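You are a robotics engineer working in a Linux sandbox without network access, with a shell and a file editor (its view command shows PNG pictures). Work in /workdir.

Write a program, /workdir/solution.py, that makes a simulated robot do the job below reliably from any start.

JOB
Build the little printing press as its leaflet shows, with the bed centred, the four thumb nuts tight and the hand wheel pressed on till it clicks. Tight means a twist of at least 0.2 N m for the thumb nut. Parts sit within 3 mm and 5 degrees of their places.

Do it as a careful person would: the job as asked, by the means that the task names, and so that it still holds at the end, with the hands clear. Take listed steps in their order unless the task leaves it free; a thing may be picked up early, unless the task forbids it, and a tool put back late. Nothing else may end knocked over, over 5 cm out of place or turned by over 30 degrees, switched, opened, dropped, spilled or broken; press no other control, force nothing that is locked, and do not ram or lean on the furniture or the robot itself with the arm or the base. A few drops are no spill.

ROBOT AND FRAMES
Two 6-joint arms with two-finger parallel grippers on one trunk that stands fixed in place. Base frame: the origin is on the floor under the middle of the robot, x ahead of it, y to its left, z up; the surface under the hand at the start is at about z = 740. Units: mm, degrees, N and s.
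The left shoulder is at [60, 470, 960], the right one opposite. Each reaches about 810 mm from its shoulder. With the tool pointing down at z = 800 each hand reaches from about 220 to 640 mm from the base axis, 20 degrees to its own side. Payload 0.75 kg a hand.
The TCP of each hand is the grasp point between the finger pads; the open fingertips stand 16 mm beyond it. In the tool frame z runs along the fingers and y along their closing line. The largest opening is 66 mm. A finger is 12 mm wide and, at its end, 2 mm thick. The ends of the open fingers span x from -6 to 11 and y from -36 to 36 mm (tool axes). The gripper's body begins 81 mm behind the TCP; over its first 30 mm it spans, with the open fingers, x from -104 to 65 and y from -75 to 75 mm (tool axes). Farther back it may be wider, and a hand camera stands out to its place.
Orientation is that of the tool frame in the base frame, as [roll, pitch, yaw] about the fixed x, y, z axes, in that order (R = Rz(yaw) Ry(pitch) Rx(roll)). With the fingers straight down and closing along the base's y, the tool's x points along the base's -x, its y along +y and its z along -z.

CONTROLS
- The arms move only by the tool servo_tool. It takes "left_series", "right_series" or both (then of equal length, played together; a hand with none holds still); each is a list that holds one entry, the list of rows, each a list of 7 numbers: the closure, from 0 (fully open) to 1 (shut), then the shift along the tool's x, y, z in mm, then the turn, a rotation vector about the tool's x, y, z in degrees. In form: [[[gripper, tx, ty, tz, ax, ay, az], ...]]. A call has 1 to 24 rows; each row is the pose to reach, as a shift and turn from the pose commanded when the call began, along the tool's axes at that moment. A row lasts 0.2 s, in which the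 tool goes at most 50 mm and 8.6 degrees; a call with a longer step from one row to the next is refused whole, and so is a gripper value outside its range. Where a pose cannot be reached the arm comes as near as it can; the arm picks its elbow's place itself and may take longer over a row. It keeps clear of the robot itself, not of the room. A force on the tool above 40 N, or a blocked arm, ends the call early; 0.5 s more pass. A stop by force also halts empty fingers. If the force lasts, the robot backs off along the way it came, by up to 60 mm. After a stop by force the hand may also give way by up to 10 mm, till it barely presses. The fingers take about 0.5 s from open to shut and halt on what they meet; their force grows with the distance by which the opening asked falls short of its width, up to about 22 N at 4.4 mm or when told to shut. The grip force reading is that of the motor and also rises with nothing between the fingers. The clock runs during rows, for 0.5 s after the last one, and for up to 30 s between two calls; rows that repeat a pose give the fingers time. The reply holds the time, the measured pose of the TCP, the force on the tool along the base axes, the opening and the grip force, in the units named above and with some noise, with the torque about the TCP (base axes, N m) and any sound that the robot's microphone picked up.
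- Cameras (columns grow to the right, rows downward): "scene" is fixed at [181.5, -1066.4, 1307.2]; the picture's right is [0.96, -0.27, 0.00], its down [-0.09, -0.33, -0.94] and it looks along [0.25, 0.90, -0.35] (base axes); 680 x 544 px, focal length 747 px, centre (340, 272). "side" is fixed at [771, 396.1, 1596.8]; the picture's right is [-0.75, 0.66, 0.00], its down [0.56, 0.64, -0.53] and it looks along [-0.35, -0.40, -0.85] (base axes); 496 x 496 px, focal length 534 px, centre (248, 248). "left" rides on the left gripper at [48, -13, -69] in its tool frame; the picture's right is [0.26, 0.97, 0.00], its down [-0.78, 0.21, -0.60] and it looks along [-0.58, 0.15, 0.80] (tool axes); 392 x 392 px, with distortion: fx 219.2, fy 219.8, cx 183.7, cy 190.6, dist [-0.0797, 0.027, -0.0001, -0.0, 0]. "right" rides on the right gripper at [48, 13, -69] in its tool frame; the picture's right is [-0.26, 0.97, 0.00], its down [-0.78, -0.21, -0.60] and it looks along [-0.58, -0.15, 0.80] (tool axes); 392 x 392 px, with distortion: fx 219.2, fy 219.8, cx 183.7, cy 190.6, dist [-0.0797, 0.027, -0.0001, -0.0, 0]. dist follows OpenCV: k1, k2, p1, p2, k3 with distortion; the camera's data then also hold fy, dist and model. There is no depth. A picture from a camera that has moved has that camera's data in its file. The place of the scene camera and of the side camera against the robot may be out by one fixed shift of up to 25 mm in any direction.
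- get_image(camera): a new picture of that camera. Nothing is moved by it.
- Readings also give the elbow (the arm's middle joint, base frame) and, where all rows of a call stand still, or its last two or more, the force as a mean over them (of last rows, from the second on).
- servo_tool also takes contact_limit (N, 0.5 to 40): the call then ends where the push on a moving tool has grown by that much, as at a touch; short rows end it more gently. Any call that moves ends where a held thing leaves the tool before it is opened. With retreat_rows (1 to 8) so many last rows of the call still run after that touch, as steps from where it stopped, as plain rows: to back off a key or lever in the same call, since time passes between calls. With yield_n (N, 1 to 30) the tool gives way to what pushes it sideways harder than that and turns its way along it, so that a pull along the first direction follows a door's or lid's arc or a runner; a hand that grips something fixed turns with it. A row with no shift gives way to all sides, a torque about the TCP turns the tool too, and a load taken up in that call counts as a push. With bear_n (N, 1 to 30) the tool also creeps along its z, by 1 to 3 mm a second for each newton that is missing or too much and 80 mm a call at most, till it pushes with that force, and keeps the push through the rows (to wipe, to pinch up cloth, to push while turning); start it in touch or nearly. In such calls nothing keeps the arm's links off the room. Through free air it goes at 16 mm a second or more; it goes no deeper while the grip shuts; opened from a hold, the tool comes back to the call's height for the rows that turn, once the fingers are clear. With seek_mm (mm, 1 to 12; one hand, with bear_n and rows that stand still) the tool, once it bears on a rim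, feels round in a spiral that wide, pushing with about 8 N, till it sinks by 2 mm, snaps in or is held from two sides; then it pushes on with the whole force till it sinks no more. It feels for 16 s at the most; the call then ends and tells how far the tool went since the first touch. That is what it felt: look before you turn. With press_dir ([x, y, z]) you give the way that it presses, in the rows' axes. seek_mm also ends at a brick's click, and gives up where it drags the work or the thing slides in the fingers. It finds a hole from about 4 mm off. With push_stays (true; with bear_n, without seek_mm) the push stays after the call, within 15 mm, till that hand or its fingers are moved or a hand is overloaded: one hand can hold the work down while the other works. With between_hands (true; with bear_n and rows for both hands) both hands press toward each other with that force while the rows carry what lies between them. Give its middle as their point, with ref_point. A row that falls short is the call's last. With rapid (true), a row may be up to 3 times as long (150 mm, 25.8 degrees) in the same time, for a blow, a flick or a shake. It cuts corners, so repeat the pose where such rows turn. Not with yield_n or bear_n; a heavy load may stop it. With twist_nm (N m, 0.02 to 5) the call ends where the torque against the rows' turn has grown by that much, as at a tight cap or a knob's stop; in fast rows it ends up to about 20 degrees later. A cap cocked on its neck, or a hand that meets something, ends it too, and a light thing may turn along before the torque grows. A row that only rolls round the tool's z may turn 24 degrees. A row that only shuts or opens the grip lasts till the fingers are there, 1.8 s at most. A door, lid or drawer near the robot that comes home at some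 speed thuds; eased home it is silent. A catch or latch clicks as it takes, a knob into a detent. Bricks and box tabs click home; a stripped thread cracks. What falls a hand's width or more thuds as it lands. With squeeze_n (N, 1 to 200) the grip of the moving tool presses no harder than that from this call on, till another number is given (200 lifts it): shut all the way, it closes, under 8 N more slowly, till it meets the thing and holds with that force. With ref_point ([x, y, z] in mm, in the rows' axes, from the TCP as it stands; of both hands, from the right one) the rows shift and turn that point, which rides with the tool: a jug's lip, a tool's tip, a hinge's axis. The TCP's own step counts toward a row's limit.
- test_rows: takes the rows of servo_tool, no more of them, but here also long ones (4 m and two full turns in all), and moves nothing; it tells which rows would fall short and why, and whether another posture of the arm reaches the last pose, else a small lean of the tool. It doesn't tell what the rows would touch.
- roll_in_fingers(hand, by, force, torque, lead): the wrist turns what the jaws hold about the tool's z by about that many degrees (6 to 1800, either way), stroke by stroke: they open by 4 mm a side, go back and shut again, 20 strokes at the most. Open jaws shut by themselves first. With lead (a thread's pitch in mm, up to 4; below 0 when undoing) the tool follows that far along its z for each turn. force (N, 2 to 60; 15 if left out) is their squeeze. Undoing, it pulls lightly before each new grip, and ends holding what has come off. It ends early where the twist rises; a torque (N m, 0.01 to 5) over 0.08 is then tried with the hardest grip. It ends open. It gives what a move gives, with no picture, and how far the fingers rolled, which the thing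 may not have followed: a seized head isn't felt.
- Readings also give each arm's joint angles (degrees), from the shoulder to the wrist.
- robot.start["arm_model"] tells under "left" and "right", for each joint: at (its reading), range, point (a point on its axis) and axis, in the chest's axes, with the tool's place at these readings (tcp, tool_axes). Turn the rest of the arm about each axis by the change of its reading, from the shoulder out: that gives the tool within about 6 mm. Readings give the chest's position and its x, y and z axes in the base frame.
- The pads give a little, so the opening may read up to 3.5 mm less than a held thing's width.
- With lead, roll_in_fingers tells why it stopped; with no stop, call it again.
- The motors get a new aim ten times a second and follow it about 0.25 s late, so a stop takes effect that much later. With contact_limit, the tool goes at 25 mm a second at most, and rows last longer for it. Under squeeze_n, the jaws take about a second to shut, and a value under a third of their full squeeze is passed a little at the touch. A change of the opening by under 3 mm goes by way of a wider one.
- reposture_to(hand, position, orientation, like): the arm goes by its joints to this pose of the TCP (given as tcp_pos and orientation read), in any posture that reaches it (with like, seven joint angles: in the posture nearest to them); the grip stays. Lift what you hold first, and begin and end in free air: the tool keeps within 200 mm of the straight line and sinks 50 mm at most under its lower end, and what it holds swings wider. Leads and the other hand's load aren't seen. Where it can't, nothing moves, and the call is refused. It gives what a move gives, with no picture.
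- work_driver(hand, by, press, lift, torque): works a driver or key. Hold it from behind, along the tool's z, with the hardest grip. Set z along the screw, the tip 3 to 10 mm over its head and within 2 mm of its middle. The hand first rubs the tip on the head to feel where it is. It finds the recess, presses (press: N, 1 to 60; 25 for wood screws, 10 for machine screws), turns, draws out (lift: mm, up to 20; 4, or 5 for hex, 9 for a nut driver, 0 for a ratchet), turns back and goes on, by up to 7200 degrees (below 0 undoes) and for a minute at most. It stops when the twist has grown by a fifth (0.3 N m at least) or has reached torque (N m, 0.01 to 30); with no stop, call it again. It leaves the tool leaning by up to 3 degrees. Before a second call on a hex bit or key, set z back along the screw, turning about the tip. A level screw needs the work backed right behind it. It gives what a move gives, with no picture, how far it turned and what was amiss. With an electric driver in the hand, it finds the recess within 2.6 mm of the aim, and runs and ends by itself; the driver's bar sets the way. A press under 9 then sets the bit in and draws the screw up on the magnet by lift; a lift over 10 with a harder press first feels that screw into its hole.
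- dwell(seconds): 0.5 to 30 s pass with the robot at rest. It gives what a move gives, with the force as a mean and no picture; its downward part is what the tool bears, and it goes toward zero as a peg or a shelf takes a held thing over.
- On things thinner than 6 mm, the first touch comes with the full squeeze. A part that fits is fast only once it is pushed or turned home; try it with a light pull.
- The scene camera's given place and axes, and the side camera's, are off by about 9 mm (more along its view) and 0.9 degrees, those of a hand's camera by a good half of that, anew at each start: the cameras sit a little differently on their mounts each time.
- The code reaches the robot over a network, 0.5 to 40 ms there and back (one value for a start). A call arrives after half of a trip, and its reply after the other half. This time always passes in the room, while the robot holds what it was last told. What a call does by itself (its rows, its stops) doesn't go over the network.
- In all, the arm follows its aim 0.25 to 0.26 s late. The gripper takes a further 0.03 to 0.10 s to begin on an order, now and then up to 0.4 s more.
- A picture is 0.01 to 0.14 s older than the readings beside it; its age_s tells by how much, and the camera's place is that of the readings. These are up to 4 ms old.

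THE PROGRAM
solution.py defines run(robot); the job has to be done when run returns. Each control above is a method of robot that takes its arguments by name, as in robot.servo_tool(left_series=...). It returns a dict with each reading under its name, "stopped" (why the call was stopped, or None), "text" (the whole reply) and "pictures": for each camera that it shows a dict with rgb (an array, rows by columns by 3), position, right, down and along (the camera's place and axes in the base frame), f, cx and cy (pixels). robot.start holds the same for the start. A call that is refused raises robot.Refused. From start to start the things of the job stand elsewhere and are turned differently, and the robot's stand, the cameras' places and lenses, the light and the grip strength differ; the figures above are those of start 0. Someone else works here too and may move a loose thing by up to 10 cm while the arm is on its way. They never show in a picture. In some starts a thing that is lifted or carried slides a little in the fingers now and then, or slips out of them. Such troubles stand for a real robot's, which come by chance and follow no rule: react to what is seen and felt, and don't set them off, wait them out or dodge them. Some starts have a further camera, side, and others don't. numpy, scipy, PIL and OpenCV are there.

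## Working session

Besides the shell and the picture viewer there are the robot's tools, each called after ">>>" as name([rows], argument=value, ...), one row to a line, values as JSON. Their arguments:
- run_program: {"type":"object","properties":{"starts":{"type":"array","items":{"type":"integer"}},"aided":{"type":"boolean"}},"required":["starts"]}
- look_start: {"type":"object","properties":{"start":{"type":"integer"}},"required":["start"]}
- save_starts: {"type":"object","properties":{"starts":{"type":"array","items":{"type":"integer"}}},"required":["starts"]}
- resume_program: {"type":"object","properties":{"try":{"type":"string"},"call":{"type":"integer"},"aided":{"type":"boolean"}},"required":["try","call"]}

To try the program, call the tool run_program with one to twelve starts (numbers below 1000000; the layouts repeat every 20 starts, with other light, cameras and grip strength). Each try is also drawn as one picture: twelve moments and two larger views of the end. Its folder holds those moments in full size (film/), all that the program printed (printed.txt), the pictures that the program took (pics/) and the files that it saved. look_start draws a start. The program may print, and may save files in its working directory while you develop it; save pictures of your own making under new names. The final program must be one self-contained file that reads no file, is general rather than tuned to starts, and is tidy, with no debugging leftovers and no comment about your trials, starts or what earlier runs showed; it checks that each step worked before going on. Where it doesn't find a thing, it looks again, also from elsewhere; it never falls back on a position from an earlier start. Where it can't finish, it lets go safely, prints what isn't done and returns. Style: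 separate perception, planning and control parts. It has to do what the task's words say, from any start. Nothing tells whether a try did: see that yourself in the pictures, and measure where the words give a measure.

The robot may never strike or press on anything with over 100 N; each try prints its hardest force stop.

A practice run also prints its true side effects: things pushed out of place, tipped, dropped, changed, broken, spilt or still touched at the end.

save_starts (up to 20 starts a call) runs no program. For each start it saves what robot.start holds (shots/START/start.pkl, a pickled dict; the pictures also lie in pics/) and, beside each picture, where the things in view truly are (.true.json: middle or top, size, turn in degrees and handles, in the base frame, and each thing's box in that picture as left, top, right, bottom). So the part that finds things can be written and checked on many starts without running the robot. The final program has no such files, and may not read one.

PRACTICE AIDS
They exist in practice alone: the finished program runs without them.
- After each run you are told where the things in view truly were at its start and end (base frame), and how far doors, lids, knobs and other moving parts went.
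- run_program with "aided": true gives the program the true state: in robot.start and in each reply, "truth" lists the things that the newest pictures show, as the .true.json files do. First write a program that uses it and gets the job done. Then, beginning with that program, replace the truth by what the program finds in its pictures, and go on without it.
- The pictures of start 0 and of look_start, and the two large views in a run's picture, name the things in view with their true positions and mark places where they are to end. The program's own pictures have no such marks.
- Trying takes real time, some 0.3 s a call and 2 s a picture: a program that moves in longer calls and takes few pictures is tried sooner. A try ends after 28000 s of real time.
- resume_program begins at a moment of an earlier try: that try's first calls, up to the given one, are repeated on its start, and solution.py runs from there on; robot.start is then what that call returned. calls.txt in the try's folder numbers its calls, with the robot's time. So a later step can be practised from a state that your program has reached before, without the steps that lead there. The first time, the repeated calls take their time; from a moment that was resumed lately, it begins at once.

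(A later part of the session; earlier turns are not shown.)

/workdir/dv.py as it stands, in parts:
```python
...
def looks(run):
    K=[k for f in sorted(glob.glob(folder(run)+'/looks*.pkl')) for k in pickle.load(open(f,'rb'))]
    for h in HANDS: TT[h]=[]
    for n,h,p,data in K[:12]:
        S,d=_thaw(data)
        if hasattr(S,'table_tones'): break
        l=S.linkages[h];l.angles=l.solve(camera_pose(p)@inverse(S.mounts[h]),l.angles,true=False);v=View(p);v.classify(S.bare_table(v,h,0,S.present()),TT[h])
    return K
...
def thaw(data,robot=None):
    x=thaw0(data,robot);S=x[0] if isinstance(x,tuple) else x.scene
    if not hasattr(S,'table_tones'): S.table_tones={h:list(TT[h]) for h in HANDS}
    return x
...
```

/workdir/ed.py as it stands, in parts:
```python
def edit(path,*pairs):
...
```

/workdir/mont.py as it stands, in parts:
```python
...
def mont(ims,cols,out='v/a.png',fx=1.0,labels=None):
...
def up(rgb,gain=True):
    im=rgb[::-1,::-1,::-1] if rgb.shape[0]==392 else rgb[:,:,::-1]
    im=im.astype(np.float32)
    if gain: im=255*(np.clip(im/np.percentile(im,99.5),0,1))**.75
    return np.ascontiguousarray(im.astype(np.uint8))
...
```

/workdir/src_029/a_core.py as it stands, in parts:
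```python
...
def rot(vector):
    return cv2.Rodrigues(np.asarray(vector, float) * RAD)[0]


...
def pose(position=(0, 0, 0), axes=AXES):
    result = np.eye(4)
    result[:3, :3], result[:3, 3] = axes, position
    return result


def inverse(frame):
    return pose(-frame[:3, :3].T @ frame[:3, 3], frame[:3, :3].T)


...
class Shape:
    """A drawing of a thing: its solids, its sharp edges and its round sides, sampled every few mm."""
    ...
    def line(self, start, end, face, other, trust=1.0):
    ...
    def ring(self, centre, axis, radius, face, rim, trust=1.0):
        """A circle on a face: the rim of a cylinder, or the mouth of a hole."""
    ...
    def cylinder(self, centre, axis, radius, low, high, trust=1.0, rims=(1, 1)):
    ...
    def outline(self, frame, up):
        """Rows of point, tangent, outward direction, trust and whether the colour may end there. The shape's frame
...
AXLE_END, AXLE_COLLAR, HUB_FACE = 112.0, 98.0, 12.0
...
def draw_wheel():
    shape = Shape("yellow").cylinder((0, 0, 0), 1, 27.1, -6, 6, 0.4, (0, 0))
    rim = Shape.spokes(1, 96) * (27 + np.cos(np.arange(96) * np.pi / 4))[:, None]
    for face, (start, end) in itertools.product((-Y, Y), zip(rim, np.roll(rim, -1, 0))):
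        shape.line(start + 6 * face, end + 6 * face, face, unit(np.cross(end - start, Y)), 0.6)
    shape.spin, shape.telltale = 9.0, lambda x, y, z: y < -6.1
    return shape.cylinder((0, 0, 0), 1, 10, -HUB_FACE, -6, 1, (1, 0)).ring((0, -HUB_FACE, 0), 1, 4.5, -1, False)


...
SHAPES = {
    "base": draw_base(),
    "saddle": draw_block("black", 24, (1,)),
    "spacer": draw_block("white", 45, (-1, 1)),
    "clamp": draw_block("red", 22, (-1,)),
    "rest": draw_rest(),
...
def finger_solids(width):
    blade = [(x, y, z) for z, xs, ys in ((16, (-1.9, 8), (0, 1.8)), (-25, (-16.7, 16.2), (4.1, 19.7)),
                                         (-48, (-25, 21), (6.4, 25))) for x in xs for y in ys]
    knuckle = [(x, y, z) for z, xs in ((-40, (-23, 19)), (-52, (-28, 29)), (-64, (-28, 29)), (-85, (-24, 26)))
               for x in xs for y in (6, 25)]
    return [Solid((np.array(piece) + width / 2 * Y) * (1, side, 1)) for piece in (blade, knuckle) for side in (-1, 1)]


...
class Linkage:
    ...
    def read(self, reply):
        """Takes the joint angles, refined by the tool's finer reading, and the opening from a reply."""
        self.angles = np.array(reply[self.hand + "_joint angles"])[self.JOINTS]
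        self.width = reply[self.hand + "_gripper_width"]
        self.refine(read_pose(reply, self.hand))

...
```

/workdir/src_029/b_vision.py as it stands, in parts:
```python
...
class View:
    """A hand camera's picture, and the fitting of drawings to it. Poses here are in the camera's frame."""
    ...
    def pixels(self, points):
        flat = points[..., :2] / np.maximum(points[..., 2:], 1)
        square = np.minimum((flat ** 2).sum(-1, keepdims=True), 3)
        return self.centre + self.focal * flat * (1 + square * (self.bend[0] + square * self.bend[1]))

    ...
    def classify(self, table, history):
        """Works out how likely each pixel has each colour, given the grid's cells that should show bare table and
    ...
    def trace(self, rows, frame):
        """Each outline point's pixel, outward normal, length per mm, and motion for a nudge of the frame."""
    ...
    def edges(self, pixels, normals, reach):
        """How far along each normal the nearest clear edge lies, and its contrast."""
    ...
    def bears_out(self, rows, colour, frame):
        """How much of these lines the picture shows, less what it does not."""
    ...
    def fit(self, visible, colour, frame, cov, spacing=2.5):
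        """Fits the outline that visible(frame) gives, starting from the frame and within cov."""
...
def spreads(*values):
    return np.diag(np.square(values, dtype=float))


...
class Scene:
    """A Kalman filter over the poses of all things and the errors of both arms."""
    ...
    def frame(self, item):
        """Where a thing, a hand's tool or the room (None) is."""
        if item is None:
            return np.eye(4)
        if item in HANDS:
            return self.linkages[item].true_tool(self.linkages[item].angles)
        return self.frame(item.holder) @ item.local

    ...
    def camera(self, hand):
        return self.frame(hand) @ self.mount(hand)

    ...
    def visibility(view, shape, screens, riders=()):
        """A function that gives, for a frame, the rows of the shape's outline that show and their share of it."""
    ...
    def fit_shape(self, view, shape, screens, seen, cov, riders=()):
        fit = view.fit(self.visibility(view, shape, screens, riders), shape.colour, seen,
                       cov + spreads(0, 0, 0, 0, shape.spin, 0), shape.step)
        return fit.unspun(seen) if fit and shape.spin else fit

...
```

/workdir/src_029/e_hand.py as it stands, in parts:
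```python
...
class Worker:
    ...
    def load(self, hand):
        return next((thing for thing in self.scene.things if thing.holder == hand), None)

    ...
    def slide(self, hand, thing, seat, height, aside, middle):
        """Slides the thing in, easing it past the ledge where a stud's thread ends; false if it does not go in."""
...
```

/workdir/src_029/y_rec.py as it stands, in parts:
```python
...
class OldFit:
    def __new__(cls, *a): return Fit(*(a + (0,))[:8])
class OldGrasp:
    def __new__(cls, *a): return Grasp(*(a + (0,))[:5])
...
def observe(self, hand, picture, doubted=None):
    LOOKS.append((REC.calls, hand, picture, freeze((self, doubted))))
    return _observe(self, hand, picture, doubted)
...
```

```bash
cd /workdir && cat > e_.py <<'E'
from ed import edit
edit('src/a_core.py',("shape.cylinder((0, 0, 0), 1, 10, -HUB_FACE, -6, 1, (1, 0)).ring((0, -HUB_FACE, 0), 1, 4.5, -1, False)","shape.cylinder((0, 0, 0), 1, 11, -HUB_FACE, -6, 1, (1, 0)).ring((0, -HUB_FACE, 0), 1, 5.1, -1, False)"))
E
python3 e_.py && ./mk.sh t2.py && cat > z4.py <<'E'
from dv import *
A=pickle.load(open('v/w1.pkl','rb'))+pickle.load(open('v/w2.pkl','rb'))
over=pose(axes=rot(X*180));sh=SHAPES['wheel'];S=Scene.__new__(Scene)
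for k,(s,i,hold,faith,F,W,p,mount,width,tones) in enumerate(A):
    if hold or np.linalg.norm(F[:3,3])>200: continue
    if k in (10,11,36,37,42,43,95,96): F=F@over
    v=View(p);v.classify(np.ones((98,98),bool),[])
    scr=[(finger_solids(width),mount,1.2)];vis=S.visibility(v,sh,scr);o=[]
    e=inverse(F)[:3,3]
    for G in (F,F@over):
        f=S.fit_shape(v,sh,scr,G,spreads(1,1,2,1,1,0))
        if not f: o.append(np.nan);continue
        rows,_=vis(f.frame);o+= [v.bears_out(rows[sh.telltale(*rows[:,:3].T)],'yellow',f.frame),f.support*100]
    print(k,s,i,faith is not None,'angle',round(np.degrees(np.arccos(-e[1]/np.linalg.norm(e)))),np.round(o))
E
timeout 500 python3 z4.py
```

```text
2 126 98 False angle 68 [31. 94.  0. 93.]
6 126 145 False angle 108 [  0.  78. -10.  69.]
7 126 146 False angle 113 [  0.  80. -21.  70.]
9 126 150 True angle 5 [ 46. 100.   0. 100.]
10 126 151 True angle 11 [ 45. 100.   0. 100.]
11 126 152 True angle 12 [ 56. 100.   0. 100.]
16 126 167 True angle 170 [  0. 100. -40.  69.]
17 126 168 True angle 168 [  0. 100. -56.  69.]
22 126 183 True angle 92 [-11.  74.   9.  96.]
23 126 184 True angle 118 [  0.  96. -27.  74.]
24 126 185 True angle 125 [  0.  93. -45.  69.]
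29 126 200 True angle 53 [45. 89.  0. 97.]
31 127 222 False angle 110 [ 0. 74. -4. 73.]
32 127 223 False angle 114 [  0.  78. -15.  72.]
34 127 228 True angle 5 [ 49. 100.   0. 100.]
35 127 229 True angle 6 [ 60. 100.   0. 100.]
36 127 230 True angle 7 [ 48. 100.   0. 100.]
37 127 231 True angle 7 [ 61. 100.   0. 100.]
41 127 246 True angle 51 [55. 95.  0. 91.]
42 127 247 True angle 9 [ 49. 100.   0. 100.]
43 127 248 True angle 12 [ 60. 100.   0. 100.]
48 127 264 True angle 4 [40. 89.  0. 90.]
50 128 117 False angle 69 [29. 85.  0. 85.]
51 128 118 False angle 87 [ 15.  97. -12.  74.]
53 128 139 False angle 90 [  9.  96. -10.  73.]
54 128 140 False angle 89 [ 11.  95. -11.  71.]
55 128 162 False angle 110 [ 0. 79. -2. 77.]
56 128 163 False angle 111 [ 0. 74.  0. 73.]
58 128 167 True angle 108 [ 0. 94. -7. 65.]
59 128 168 True angle 111 [  0.  91. -19.  70.]
70 129 56 False angle 77 [21. 87.  4. 82.]
71 129 57 False angle 46 [39. 88.  0. 84.]
72 129 140 False angle 86 [ 16. 100.   1.  76.]
73 129 194 False angle 110 [  0.  74. -11.  69.]
74 129 195 False angle 115 [  0.  79. -22.  67.]
76 129 199 True angle 109 [  0.  97. -18.  71.]
77 129 200 True angle 114 [  0.  98. -39.  74.]
91 130 149 False angle 108 [ 0. 77. -4. 79.]
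92 130 150 False angle 111 [ 0. 76.  1. 66.]
94 130 154 True angle 11 [ 52. 100.   0. 100.]
95 130 155 True angle 12 [ 50. 100.   0. 100.]
96 130 156 True angle 14 [ 64. 100.   0. 100.]
101 130 171 True angle 93 [10. 86. -1. 76.]
102 130 172 True angle 93 [13. 81. -1. 68.]
131 114 119 False angle 81 [ 9. 84. -6. 57.]
132 114 120 False angle 80 [17. 84. -9. 63.]
133 114 156 False angle 92 [16. 96. 11. 90.]
134 114 157 False angle 91 [ 20.  98. -21.  70.]
135 114 158 False angle 91 [ 20.  96. -20.  67.]
136 114 191 False angle 108 [  0.  77. -12.  71.]
137 114 192 False angle 111 [ 0. 76. -2. 74.]
149 132 144 False angle 71 [22. 91.  0. 90.]
150 132 145 False angle 68 [21. 88.  0. 88.]
151 132 146 False angle 69 [18. 90.  0. 89.]
152 132 168 False angle 108 [ 0. 81.  4. 74.]
153 132 169 False angle 112 [  0.  78. -21.  68.]
155 132 173 True angle 116 [  0.  99. -32.  81.]
156 132 174 True angle 123 [  0.  95. -51.  70.]
168 133 55 False angle 108 [ 0. 83. 11. 74.]
169 133 56 False angle 112 [  0.  77. -15.  61.]
170 133 57 False angle 112 [  0.  68. -21.  59.]
172 133 149 False angle 112 [  0.  79. -10.  67.]
173 133 150 False angle 116 [  0.  85. -12.  71.]
174 133 152 True angle 111 [ 0. 77. -3. 71.]
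175 133 153 True angle 116 [  0.  80. -16.  68.]
184 134 43 False angle 48 [35. 87.  0. 82.]
185 134 44 False angle 41 [18. 93.  0. 91.]
188 134 104 False angle 81 [ 8. 85. -8. 58.]
189 134 105 False angle 79 [15. 86. -5. 71.]
190 134 108 False angle 74 [18. 90.  6. 84.]
191 134 132 False angle 110 [ 0. 78. -9. 70.]
192 134 133 False angle 113 [  0.  78. -22.  73.]
194 134 137 True angle 169 [  0. 100. -48.  70.]
195 134 138 True angle 167 [  0. 100. -60.  69.]
205 135 53 False angle 79 [16. 95. -7. 71.]
207 135 170 False angle 79 [13. 86. -7. 63.]
208 135 174 False angle 80 [10. 85. -7. 60.]
209 135 198 False angle 107 [ 0. 77. -2. 79.]
210 135 199 False angle 111 [ 0. 75.  7. 77.]
212 135 203 True angle 107 [  0.  96. -20.  71.]
213 135 204 True angle 110 [  0.  91. -19.  70.]
224 136 45 False angle 77 [19. 90.  4. 84.]
227 136 68 False angle 102 [ 8. 96. -1. 73.]
228 136 69 False angle 102 [ 1. 82. -2. 72.]
231 136 202 False angle 111 [  0.  81. -18.  72.]
232 136 203 False angle 114 [  0.  80. -25.  70.]
234 136 207 True angle 170 [  0. 100. -48.  69.]
235 136 208 True angle 168 [  0. 100. -57.  69.]
245 137 172 False angle 111 [ 0. 76. -3. 68.]
246 137 173 False angle 115 [  0.  78. -25.  64.]
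248 137 176 False angle 114 [  0.  98. -26.  82.]
249 137 177 False angle 121 [  0.  98. -41.  75.]
259 117 60 False angle 53 [27. 93.  0. 85.]
260 117 167 False angle 107 [ 0. 81. -2. 85.]
261 117 168 False angle 111 [ 0. 75.  4. 73.]
271 118 9 False angle 96 [10. 99. 15. 94.]
272 118 55 False angle 112 [ 0. 77. -5. 72.]
273 118 93 False angle 88 [ 13.  97. -11.  74.]
274 118 168 False angle 108 [ 0. 79. -8. 77.]
275 118 169 False angle 112 [ 0. 78. -8. 72.]
```

```bash
cd /workdir && rm v/w1.pkl v/w2.pkl; for f in runs/02[5-9]_start*/notes.txt; do awk -v f=${f:5:12} '/^peck wheel/{n++} /^   slide/{l=$0} /^   press/{if(l){print f,n,l; l=""}} /^   pressed/{p=$0} /^seated wheel/{if(p)print "        ",p;p=""}' $f; done | cut -c1-110 | paste - - | cut -c1-190
```

```text
025_start78/ 5    slide 4.0 -0.0 [0.3 0.4 4.1 0.3 0.1 0. ] [-7.1, -10.0, 0.2]	            pressed [-0.7  0.  -0.8  0.2 -0.4 -1.6] True
025_start80/ 1    slide 4 0.2 [ 0.3 -0.8  4.   0.1 -0.   0. ] [-6.5, -10.4, 0.9]	            pressed [-1.  -0.4 -0.4  0.5 -0.1 -0.1] True
025_start81/ 2    slide 3.0 -1.0 [ 0.4  0.8  2.6 -0.2  0.2  0.4] [-7.9, -11.8, 0.5]	            pressed [-0.9  0.3 -0.8  0.2 -0.1  0. ] True
025_start83/ 6    slide 4 0.2 [-0.5  0.5  3.8  0.   0.1  0.1] [-6.8, -11.6, 1.6]	            pressed [-0.6 -0.7 -0.1  0.6  0.4 -0.3] True
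025_start86/ 5    slide 4 1.0 [-0.5  0.1  4.2 -0.2 -0.  -0.1] [-7.4, -10.3, 0.0]	            pressed [-0.8 -0.4 -0.9  0.6  0.1 -1.5] True
025_start87/ 5    slide 4 0.8 [ 0.1  2.1  3.4 -0.2  0.1 -0.2] [-4.6, -9.4, 1.5]	            pressed [-0.2 -0.2 -0.6  0.1  0.4 -0.5] True
025_start88/ 4    slide 4 1.1 [-0.5  2.   1.7 -0.3  0.   0.4] [-3.2, -5.9, 2.5]	            pressed [-1.7  0.1 -0.7  0.  -0.2 -0. ] True
025_start89/ 1    slide 4 1.2 [-0.2 -0.2  3.1 -0.   0.2  0.1] [-6.3, -10.8, 1.0]	            pressed [-0.5 -0.8 -0.2  0.6  0.3  0.1] True
026_start93/ 1    slide 3.9 -0.1 [ 0.2 -0.9  3.2 -0.3  0.1  0. ] [-6.2, -10.0, 1.3]	            pressed [ 0.  -0.9 -0.3  0.4  0.2 -0.2] True
026_start94/ 6    slide 2.6 -1.0 [-1.1  0.6  3.6  0.1 -0.   0.1] [-5.7, -9.6, 1.5]	            pressed [-2.4 -0.4 -0.   0.2 -0.4 -0.1] True
026_start95/ 1    slide 3.4 -0.6 [-0.2  1.6  3.2 -0.3 -0.1  0.2] [-4.7, -7.4, 3.5]	            pressed [-2.7  1.3 -0.2 -0.3 -0.5 -0.2] True
026_start96/ 1    slide 4 0.1 [-0.5  0.5  6.5 -0.1 -0.5 -0.2] [-9.3, -17.2, 2.2]	            pressed [ -2.4 -17.1 -13.6   7.7   0.3  -9.5] False
026_start96/ 6    slide 4.2 0.9 [ 1.6 -0.7  8.5  0.3 -1.2 -0.3] [-12.7, -25.1, 2.5]	026_start98/ 1    slide 2.5 -0.8 [ 0.5  0.3  2.8  0.   0.3 -0.1] [-6.5, -9.6, 0.9]
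            pressed [-0.7 -0.2 -0.4  0.4  0.4 -0.5] True	027_start102 5    slide 5.0 1.5 [ 0.8  0.9  4.7 -0.1 -0.2 -0.1] [-6.1, -9.6, 1.5]
            pressed [ 0.3 -0.1 -0.5  0.4  0.2 -1.5] True	027_start103 3    slide 3.7 -0.3 [-0.4  1.7  2.1 -0.3  0.2  0.2] [-3.3, -7.9, 2.0]
            pressed [-1.4  0.4 -1.  -0.1 -0.3 -0.3] True	027_start104 2    slide 3.3 -0.7 [-0.6  0.3  3.2 -0.1  0.  -0.1] [-6.6, -12.5, 0.2]
            pressed [-1.3 -0.1 -0.5  0.2 -0.3 -0.3] True	027_start106 5    slide 4 0.1 [-0.3 -0.1  4.2 -0.1  0.1 -0.1] [-6.8, -9.9, 0.7]
            pressed [-0.4 -0.  -0.7  0.3 -0.3 -0.5] True	027_start109 11    slide 4 1.2 [-1.3  1.   3.8 -0.1  0.  -0. ] [-7.6, -12.2, -0.1]
            pressed [-1.3 -0.5 -0.6  0.4 -0.2 -0.3] True	027_start110 5    slide 4 0.1 [ 0.1 -0.2  4.2  0.  -0.2 -0.1] [-7.0, -11.7, 1.0]
            pressed [-0.1 -0.3 -0.7  0.5  0.5 -0.2] True	027_start111 1    slide 2.6 -1.0 [ 0.5  0.2  1.6 -0.3  0.2  0.2] [-6.1, -11.3, 1.3]
            pressed [ 0.1  0.4 -0.3 -0.   0.1 -0.3] True	027_start112 2    slide 7.0 3.5 [ 0.5  0.9  5.3  0.  -0.1  0.1] [-6.7, -10.2, 0.9]
            pressed [-0.9 -0.3 -0.9  0.5 -0.1 -0.7] True	027_start113 1    slide 4 0.8 [ 0.1  0.1  3.   0.  -0.1 -0.1] [-4.9, -10.1, -0.2]
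            pressed [-1.7 -0.4 -0.4  0.5 -0.3 -0. ] True	028_start114 5    slide 3.8 -0.2 [-1.2  0.9  3.7  0.2  0.   0.1] [-6.8, -11.3, -0.6]
            pressed [-1.3 -0.5 -0.6  0.4 -0.2 -0.1] True	028_start115 2    slide 4 0.3 [ 0.1  1.1  3.7  0.  -0.2  0.1] [-5.8, -10.5, 0.3]
            pressed [-1.3 -0.5 -0.4  0.4 -0.3 -0.2] True	028_start116 5    slide 4 0.5 [-0.3  1.4  4.  -0.3  0.2  0.1] [-6.4, -11.6, 1.3]
            pressed [-1.1 -0.2 -0.3  0.5 -0.1 -0.2] True	028_start117 5    slide 3.7 -0.3 [ 0.2  1.   4.2  0.1 -0.1  0. ] [-7.4, -12.9, 1.0]
            pressed [-0.7 -0.2 -0.4  0.5 -0.1  0.1] True	028_start118 2    slide 3.9 -0.1 [0.6 0.4 3.9 0.4 0.1 0.1] [-6.8, -10.1, 2.5]
            pressed [-0.3 -0.5 -0.2  0.7  0.1 -0.5] True	028_start119 5    slide 4 1.1 [-0.7  1.2  4.4 -0.  -0.2 -0.1] [-6.7, -11.3, 1.0]
            pressed [-0.9 -0.6 -0.6  0.6 -0.1 -1.5] True	028_start120 10    slide 4 0.3 [-0.1  1.4  4.1 -0.1 -0.1  0.1] [-7.2, -11.2, 0.8]
            pressed [-0.2 -0.4 -0.3  0.4  0.8 -0.4] True	028_start121 2    slide 2.5 3.0 [ 0.7  0.2  0.8 -0.  -0.  -0. ] [-5.7, -12.1, 1.6]
            pressed [ 0.2 -0.3 -0.7  0.3  0.7 -0.2] True	028_start122 1    slide 3.7 -0.3 [ 0.4  0.1  3.4  0.2 -0.1 -0.1] [-6.4, -9.6, 2.0]
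            pressed [-0.3 -0.2 -0.7  0.3 -0.  -0.3] True	028_start123 2    slide 3.2 -0.8 [-0.  -0.6  3.  -0.  -0.   0.1] [-6.5, -10.6, 1.1]
            pressed [-0.9 -0.9 -0.5  0.7  0.4 -0.1] True	028_start124 2    slide 4 0.4 [ 0.4  1.   3.1 -0.1 -0.1  0.1] [-6.2, -10.4, 0.8]
            pressed [-0.   0.1 -0.6  0.3 -0.  -0.1] True	028_start125 6    slide 4 1.2 [ 0.1 -0.9  3.4  0.   0.1  0. ] [-6.8, -10.9, 1.1]
            pressed [-0.2 -0.8 -0.6  0.4  0.2 -0. ] True	029_start126 1    slide 3.5 -0.5 [-2.1 -2.8  1.9 -0.4  0.3  0.1] [-4.0, -6.5, 4.9]
            pressed [-14.8 -14.4 -14.3  -1.    3.2  -0.3] False	029_start126 2    slide 4 1.0 [ 0.2 -1.2  2.6 -0.1  0.2 -0.1] [-4.1, -7.1, 3.3]
            pressed [-14.1 -10.3 -14.3  -0.6   4.1  -1. ] False	029_start126 3    slide 5.4 1.9 [ 2.3  1.7  4.8  0.2 -0.3  0.2] [-5.1, -7.0, 1.9]
            pressed [ -7.5  -5.  -10.7   0.2   3.1   0.4] False	029_start127 1    slide 4 0.8 [ 8.5  2.4  7.   0.5 -0.8 -0.4] [-3.0, -8.5, 3.1]
            pressed [ 0.6  5.8  2.5  3.   2.5 -1.3] False	029_start127 2    slide 4 0.0 [ 5.   0.7  6.7  0.2 -0.4 -0.2] [-8.4, -12.8, 4.6]
            pressed [-4.7  3.1  6.4  7.5  6.7 -2.7] False	029_start128 4    slide 4 0.3 [ 0.3  0.6  4.3 -0.1 -0.1  0.1] [-6.4, -10.7, 1.0]
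            pressed [-0.3 -1.5 -0.7  0.3  0.5 -0. ] True	029_start129 1    slide 4 1.0 [-0.3  0.2  3.   0.1 -0.2  0.1] [-7.0, -10.9, 0.4]
            pressed [-1.4 -0.9  0.1  0.4 -0.3 -0.3] True	029_start130 1    slide 3.6 -0.4 [ 4.9  1.4  7.3 -0.1 -0.6 -0.2] [-7.2, -13.7, 7.4]
            pressed [-6.7  4.4  7.6  3.5  4.7 -1. ] False	029_start130 12    slide 4 0.5 [-1.2  0.6  4.3 -0.1  0.   0. ] [-7.4, -15.6, 1.3]
            pressed [-1.1  1.  -1.  -0.4  0.2 -1.2] True	029_start132 5    slide 4 0.1 [-0.7  1.7  4.3  0.1  0.  -0.2] [-5.6, -10.1, 0.8]
            pressed [-3.3 -0.5 -0.2  0.3 -0.6 -0.4] True	029_start133 2    slide 3.4 -0.6 [-0.7  0.6  2.8 -0.2  0.4  0.2] [-6.4, -11.8, 0.6]
            pressed [-1.6  0.5 -0.9  0.1 -0.3  0. ] True	029_start134 4    slide 3.6 -0.4 [ 0.2  1.3  3.8 -0.1  0.1 -0.2] [-6.0, -7.2, 1.6]
            pressed [-2.5 -0.9  0.2  0.2 -0.4 -0.9] True	029_start135 5    slide 4.0 -0.0 [-0.8  1.4  3.4  0.1 -0.1  0.2] [-5.2, -11.5, 1.2]
            pressed [-1.6 -0.9 -0.7  0.4 -0.3 -0.2] True	029_start136 2    slide 3.8 -0.2 [-0.7 -0.4  4.4  0.1 -0.1 -0. ] [-6.2, -7.7, 2.4]
            pressed [-5.1 -1.2 -1.   0.9 -0.7 -1. ] True	029_start137 1    slide 4 0.8 [ 0.6  0.9  4.8  0.3 -0.  -0.1] [-8.1, -12.1, 1.1]
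            pressed [-0.7 -0.7  0.1  0.7  0.4 -0.3] True	
```

```bash
cd /workdir && cat > z5.py <<'E'
from dv import *
out=[]
for f in sys.argv[2:]:
    run=f.split('/')[1]+'/'
    K=looks(run)
    for i,(n,h,p,data) in enumerate(K):
        S,d=thaw(data)
        R=[t for t in S.things if not t.lost and t.faith is not None and t.holder is None and t.kind in('nut','clamp','saddle') and np.linalg.norm((inverse(S.camera(h))@S.frame(t))[:3,3])<200]
        if not R: continue
        S.discover=lambda *a:None
        S.weigh_sides=lambda *a:None
        v=S.observe(h,p,d)
        for t in R:
            if t.fit and t.fit.share>0.5: out.append((run,i,t.kind,t.faith,t.fit.frame,S.frame(t),p,S.mount(h),S.linkages[h].width))
pickle.dump(out,open(sys.argv[1],'wb'))
E
L=($(grep -l -E "DROPPED (nut|clamp|saddle)" runs/02[6-9]_start*/notes.txt)); echo ${#L[@]}; H=$((${#L[@]}/2))
(OMP_NUM_THREADS=1 timeout 560 python3 z5.py v/w1.pkl ${L[@]:0:$H} &) ; OMP_NUM_THREADS=1 timeout 560 python3 z5.py v/w2.pkl ${L[@]:$H}; sleep 25; ls -la v/w?.pkl
```

```text
26
-rw-r--r-- 1 agent agent 19406696 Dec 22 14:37 v/w1.pkl
-rw-r--r-- 1 agent agent 59603660 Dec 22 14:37 v/w2.pkl
```

```bash
cd /workdir && cat > z3.py <<'E'
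import re,glob,numpy as np
np.set_printoptions(suppress=True,linewidth=200,precision=1)
R=[]
for f in sorted(glob.glob('runs/02[2-9]_start*/notes.txt')):
    t=open(f).read()
    if any(x in f for x in('126','127','130','start96')): continue
    P=re.findall(r'peck wheel \[(.*?)\] \[(.*?)\]\n((?:   slide.*\n)+)(.{0,9})',t)
    for k,(a,h,sl,nx) in enumerate(P):
        S=[np.array(x.split(),float) for x in re.findall(r'slide .*? \[(.*?)\]',sl)]
        R.append([k,'press' in nx,*map(float,a.split()),*np.array(h.split(),float)[:3],*S[0][:3],*S[min(1,len(S)-1)][:3]])
R=np.array(R)
for k in range(12):
    B=R[R[:,0]==k]
    if len(B): print(k,len(B),'%.2f'%B[:,1].mean(),B[:,2:].mean(0),B[:,4:].std(0))
for ok in (0,1): B=R[R[:,1]==ok];print(ok,len(B),B[:,2:].mean(0),B[:,2:].std(0))
import cv2
im=np.full((600,1200,3),255,np.uint8)
for j,o in enumerate((7,10)):
    for g in range(-4,5): cv2.line(im,(600*j+300+60*g,0),(600*j+300+60*g,600),(200 if g else 0,)*3);cv2.line(im,(600*j,300+60*g),(600*j+600,300+60*g),(200 if g else 0,)*3)
    for r in R: cv2.circle(im,(int(600*j+300+60*r[o+1]),int(300+60*r[o])),4,(0,160,0) if r[1] else (0,0,255),-1)
cv2.imwrite('v/a.png',im)
E
python3 z3.py
```

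```text
0 50 0.24 [ 0.   0.   0.1  0.1 17.3  0.9 -0.5 13.1  1.6 -0.1 11.4] [0.3 0.4 0.6 0.7 0.7 0.8 1.5 0.8 2.2]
1 25 0.04 [ 1.3  0.   1.3 -0.  17.3  2.  -0.3 13.2  3.2  0.1 12.8] [0.4 0.4 0.7 0.8 0.8 0.7 1.4 0.7 1.2]
2 21 0.67 [-1.1  0.8 -1.   0.9 17.4 -0.5  0.8 12.7 -0.1  0.8  9.5] [0.4 0.3 0.6 0.7 0.5 0.4 0.7 0.6 1.7]
3 3 0.00 [ 0.4 -1.2  0.5 -1.1 17.   0.9 -1.7 13.5  2.  -1.2 13.1] [0.3 0.2 0.9 0.1 0.4 0.4 0.4 0.6 0.3]
4 3 0.00 [ 2.   1.7  1.9  2.  17.1  2.6  1.3 13.3  4.4  2.1 13. ] [0.6 0.3 0.4 0.8 0.4 0.4 0.8 0.5 0.5]
5 2 0.50 [-1.3  2.3 -0.9  1.8 17.  -1.2  2.4 13.4 -0.7  2.3 11.2] [0.  0.1 0.8 0.2 0.7 0.  0.8 1.5 2. ]
6 1 1.00 [-2.4 -0.9 -2.2 -0.6 16.6 -2.1 -0.9 13.3 -1.6 -1.   8.9] [0. 0. 0. 0. 0. 0. 0. 0. 0.]
0 76 [ 0.4  0.1  0.4  0.2 17.3  1.3 -0.3 13.3  2.4  0.2 12.7] [0.8 0.5 0.9 0.7 0.6 1.  1.  0.6 1.6 1.1 0.8]
1 29 [-0.6  0.4 -0.5  0.4 17.3 -0.4  0.3 12.6 -0.2  0.3  8.2] [0.7 0.6 0.7 0.7 0.6 0.7 0.8 0.8 0.6 0.7 0.9]
```

View /workdir/v/a.png

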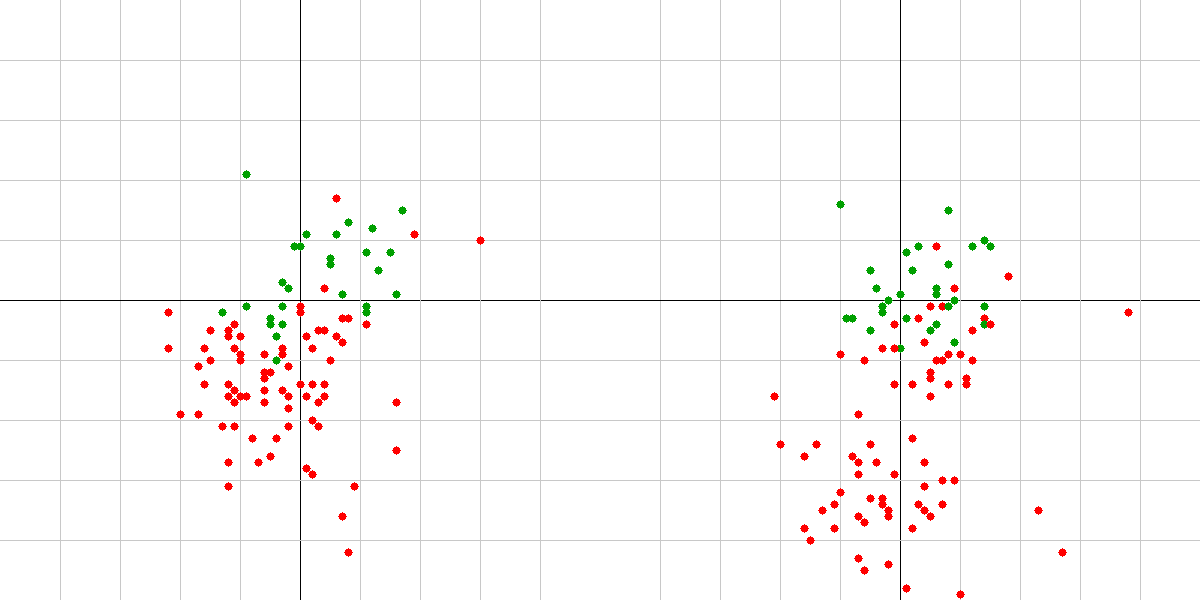

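```bash
cd /workdir && cat > z4.py <<'E'
from dv import *
A=pickle.load(open('v/w1.pkl','rb'))+pickle.load(open('v/w2.pkl','rb'))
over=pose(axes=rot(X*180));S=Scene.__new__(Scene)
ims=[];lab=[]
for k,(run,i,kind,faith,F,W,p,mount,width) in sorted(enumerate(A),key=lambda a:a[1][2]):
    sh=SHAPES[kind];v=View(p);v.classify(np.ones((98,98),bool),[])
    scr=[(finger_solids(width),mount,1.2)];vis=S.visibility(v,sh,scr);o=[]
    for G in (F,F@over):
        f=S.fit_shape(v,sh,scr,G,spreads(1,1,2,1,1,0))
        if not f: o.append(0);continue
        rows,_=vis(f.frame);o+= [v.bears_out(rows[sh.telltale(*rows[:,:3].T)],sh.colour,f.frame)]
    c=v.pixels(F[:3,3]);r=(22 if kind=='nut' else 48)*220/F[2,3]
    im=cv2.getRectSubPix(np.ascontiguousarray(mont.up(v.rgb)[::-1,::-1]),(int(2*r),int(2*r)),tuple(map(float,c)))[::-1,::-1]
    ims.append(cv2.resize(im,(125,125)));lab.append(f'{k} {"U" if W[2,2]>.7 else "D" if W[2,2]<-.7 else "S"} {o[0]-o[1]:.0f}')
print(len(ims));mont.mont(ims,15,labels=lab)
E
timeout 500 python3 z4.py
```

```text
174
```

View /workdir/v/a.png

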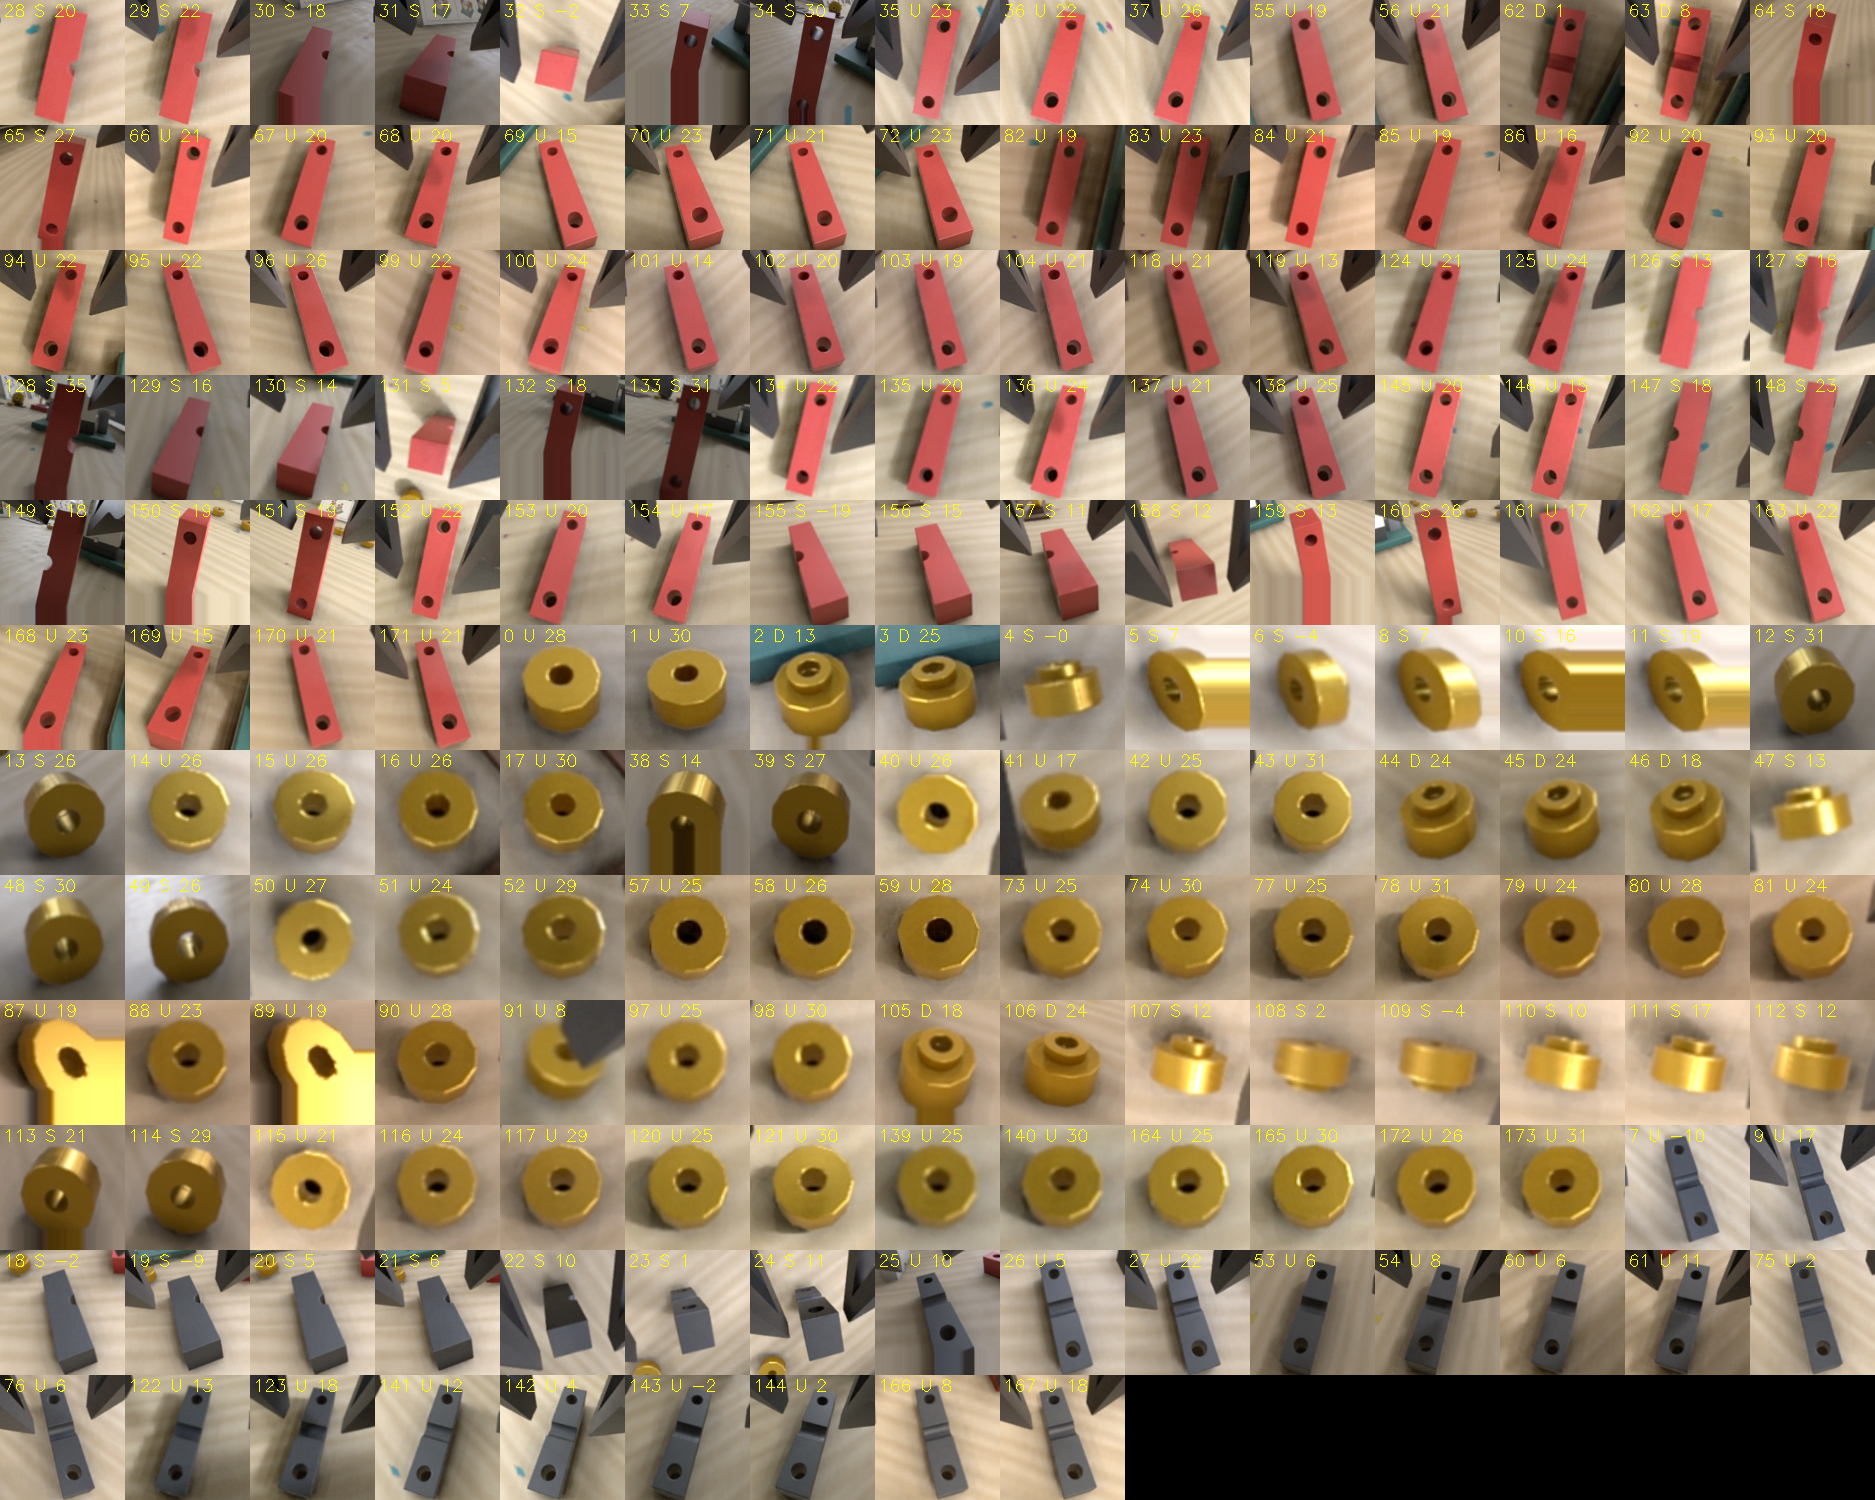

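```bash
cd /workdir && cat > z4.py <<'E'
from dv import *
A=pickle.load(open('v/w1.pkl','rb'))+pickle.load(open('v/w2.pkl','rb'))
over=pose(axes=rot(X*180));S=Scene.__new__(Scene)
D=[];prof=[]
for k,(run,i,kind,faith,F,W,p,mount,width) in enumerate(A):
    sh=SHAPES[kind];v=View(p);v.classify(np.ones((98,98),bool),[])
    scr=[(finger_solids(width),mount,1.2)];vis=S.visibility(v,sh,scr);o=[]
    for G in (F,F@over):
        f=S.fit_shape(v,sh,scr,G,spreads(1,1,2,1,1,0))
        rows,_=vis(f.frame);rows=rows[sh.telltale(*rows[:,:3].T)]
        if not len(rows): o.append((np.zeros(0),)*3);continue
        px,nm,ln,_=v.trace(rows,f.frame);g,c=v.edges(px,nm,2);o.append((rows[:,9]*np.minimum(.6*ln,1.5),g,c))
    cls=kind+("U" if W[2,2]>.7 else "D" if W[2,2]<-.7 else "S")
    D.append((k,cls,o))
    if cls in('saddleU','clampD'):
        r=[]
        for y in np.arange(4,7.6,.4):
          for s in(-1,1):
            t=Shape('x');lv=12 if kind=='saddle' else -11;t.line((-9.9,s*y,lv),(9.9,s*y,lv),Z*np.sign(lv),Z*np.sign(lv));rows=t.outline(F,v.up)
            px,nm,ln,_=v.trace(rows,F);g,c=v.edges(px,nm,2);r.append(((np.abs(g)<1.1)&(c>.025)).mean())
        prof.append(np.reshape(r,(-1,2)).mean(1))
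print(np.arange(4,7.6,.4));print(100*np.mean(prof,0))
pickle.dump(D,open('v/d.pkl','wb'))
for tol,a,b in ((1.1,1,1),(1.1,1.4,.7),(1.6,1,1),(1.6,1.4,.7),(2.1,1,1)):
    print(tol,a,b)
    for cls in sorted({d[1] for d in D}):
        e=[sum(s*(w@np.where((np.abs(g)<tol)&(c>.025),a,-b)) for s,(w,g,c) in zip((1,-1),o)) for k,cl,o in D if cl==cls]
        print('   ',cls,len(e),np.sort(e)[:7],np.median(e).round())
E
timeout 500 python3 z4.py
```

```text
[4.  4.4 4.8 5.2 5.6 6.  6.4 6.8 7.2]
[35.7  8.5 21.8 92.9 93.9 89.8 18.7  8.8 10.9]
1.1 1 1
    clampD 2 [1.1 8.3] 5.0
    clampS 28 [-18.6  -1.5   5.4   7.1  11.2  11.6  12.7] 18.0
    clampU 49 [12.5 13.8 14.6 14.8 15.1 16.2 16.5] 21.0
    nutD 7 [12.5 18.1 18.3 23.6 24.2 24.4 24.8] 24.0
    nutS 21 [-4.4 -4.  -0.1  2.4  7.   7.4 10.4] 14.0
    nutU 41 [ 7.9 16.9 19.1 19.2 21.  23.5 23.7] 26.0
    saddleS 7 [-9.  -1.6  0.7  5.2  6.2  9.7 11.3] 5.0
    saddleU 19 [-10.3  -2.4   1.7   2.3   3.5   5.4   5.5] 8.0
1.1 1.4 0.7
    clampD 2 [1.5 9.1] 5.0
    clampS 28 [-21.8  -1.4   5.8   6.7  12.2  12.6  13.6] 17.0
    clampU 49 [11.5 12.  13.7 13.9 14.1 14.3 15.4] 21.0
    nutD 7 [24.1 28.8 29.4 34.8 35.2 35.6 36.5] 35.0
    nutS 21 [-8.2 -7.1 -0.4 -0.2  0.3  2.7  7.7] 13.0
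    nutU 41 [ 5.5 11.8 13.2 13.4 13.5 16.4 16.5] 18.0
    saddleS 7 [-9.4 -1.7  3.6  5.4  6.4 10.1 15.2] 5.0
    saddleU 19 [-10.2  -1.9   2.2   4.1   5.2   6.1   6.4] 9.0
1.6 1 1
    clampD 2 [1.1 3.6] 2.0
    clampS 28 [-21.   -1.1   5.4   7.1  11.6  12.   12.2] 17.0
    clampU 49 [10.9 11.5 13.8 16.  16.7 16.9 17.3] 21.0
    nutD 7 [14.7 22.4 23.6 24.2 24.4 24.8 27.1] 24.0
    nutS 21 [-4.6  1.2  1.4  3.2  4.3  6.5  8.2] 14.0
    nutU 41 [ 7.9 15.4 16.9 19.  19.1 23.5 23.7] 26.0
    saddleS 7 [-13.6  -8.    5.3   8.8   9.   10.1  11. ] 9.0
    saddleU 19 [-12.2  -6.2  -0.1   1.3   1.7   2.    2.3] 5.0
1.6 1.4 0.7
    clampD 2 [1.5 4.3] 3.0
    clampS 28 [-24.4  -1.1   5.8   6.7  11.8  12.2  12.9] 17.0
    clampU 49 [ 9.3 10.5 12.  15.1 15.1 16.4 16.5] 21.0
    nutD 7 [26.4 33.3 34.8 35.2 35.6 36.5 38.6] 35.0
    nutS 21 [-8.9 -6.8 -6.3  1.2  2.1  4.   6.4] 11.0
    nutU 41 [ 5.5 10.3 11.  11.  13.4 16.1 16.4] 18.0
    saddleS 7 [-14.2  -8.4   8.5   9.2   9.4  11.5  13.9] 9.0
    saddleU 19 [-12.2  -5.9   0.3   1.9   2.3   2.7   3.1] 7.0
2.1 1 1
    clampD 2 [1.1 1.3] 1.0
    clampS 28 [-21.3  -0.9   5.4   7.1   9.9  11.8  12. ] 17.0
    clampU 49 [ 6.9 10.5 13.8 13.8 16.7 16.9 17.3] 21.0
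    nutD 7 [23.6 24.6 27.1 27.3 28.2 28.6 31.3] 27.0
    nutS 21 [-3.  -2.6 -2.2 -2.   1.1  4.2  5.4] 14.0
    nutU 41 [ 5.6  7.9 16.6 16.9 17.  23.  23.5] 26.0
    saddleS 7 [-15.4 -14.7   6.7   8.    9.4  15.6  17.8] 8.0
    saddleU 19 [-11.   -6.5  -0.3  -0.1   0.2   0.2   1.3] 4.0
```

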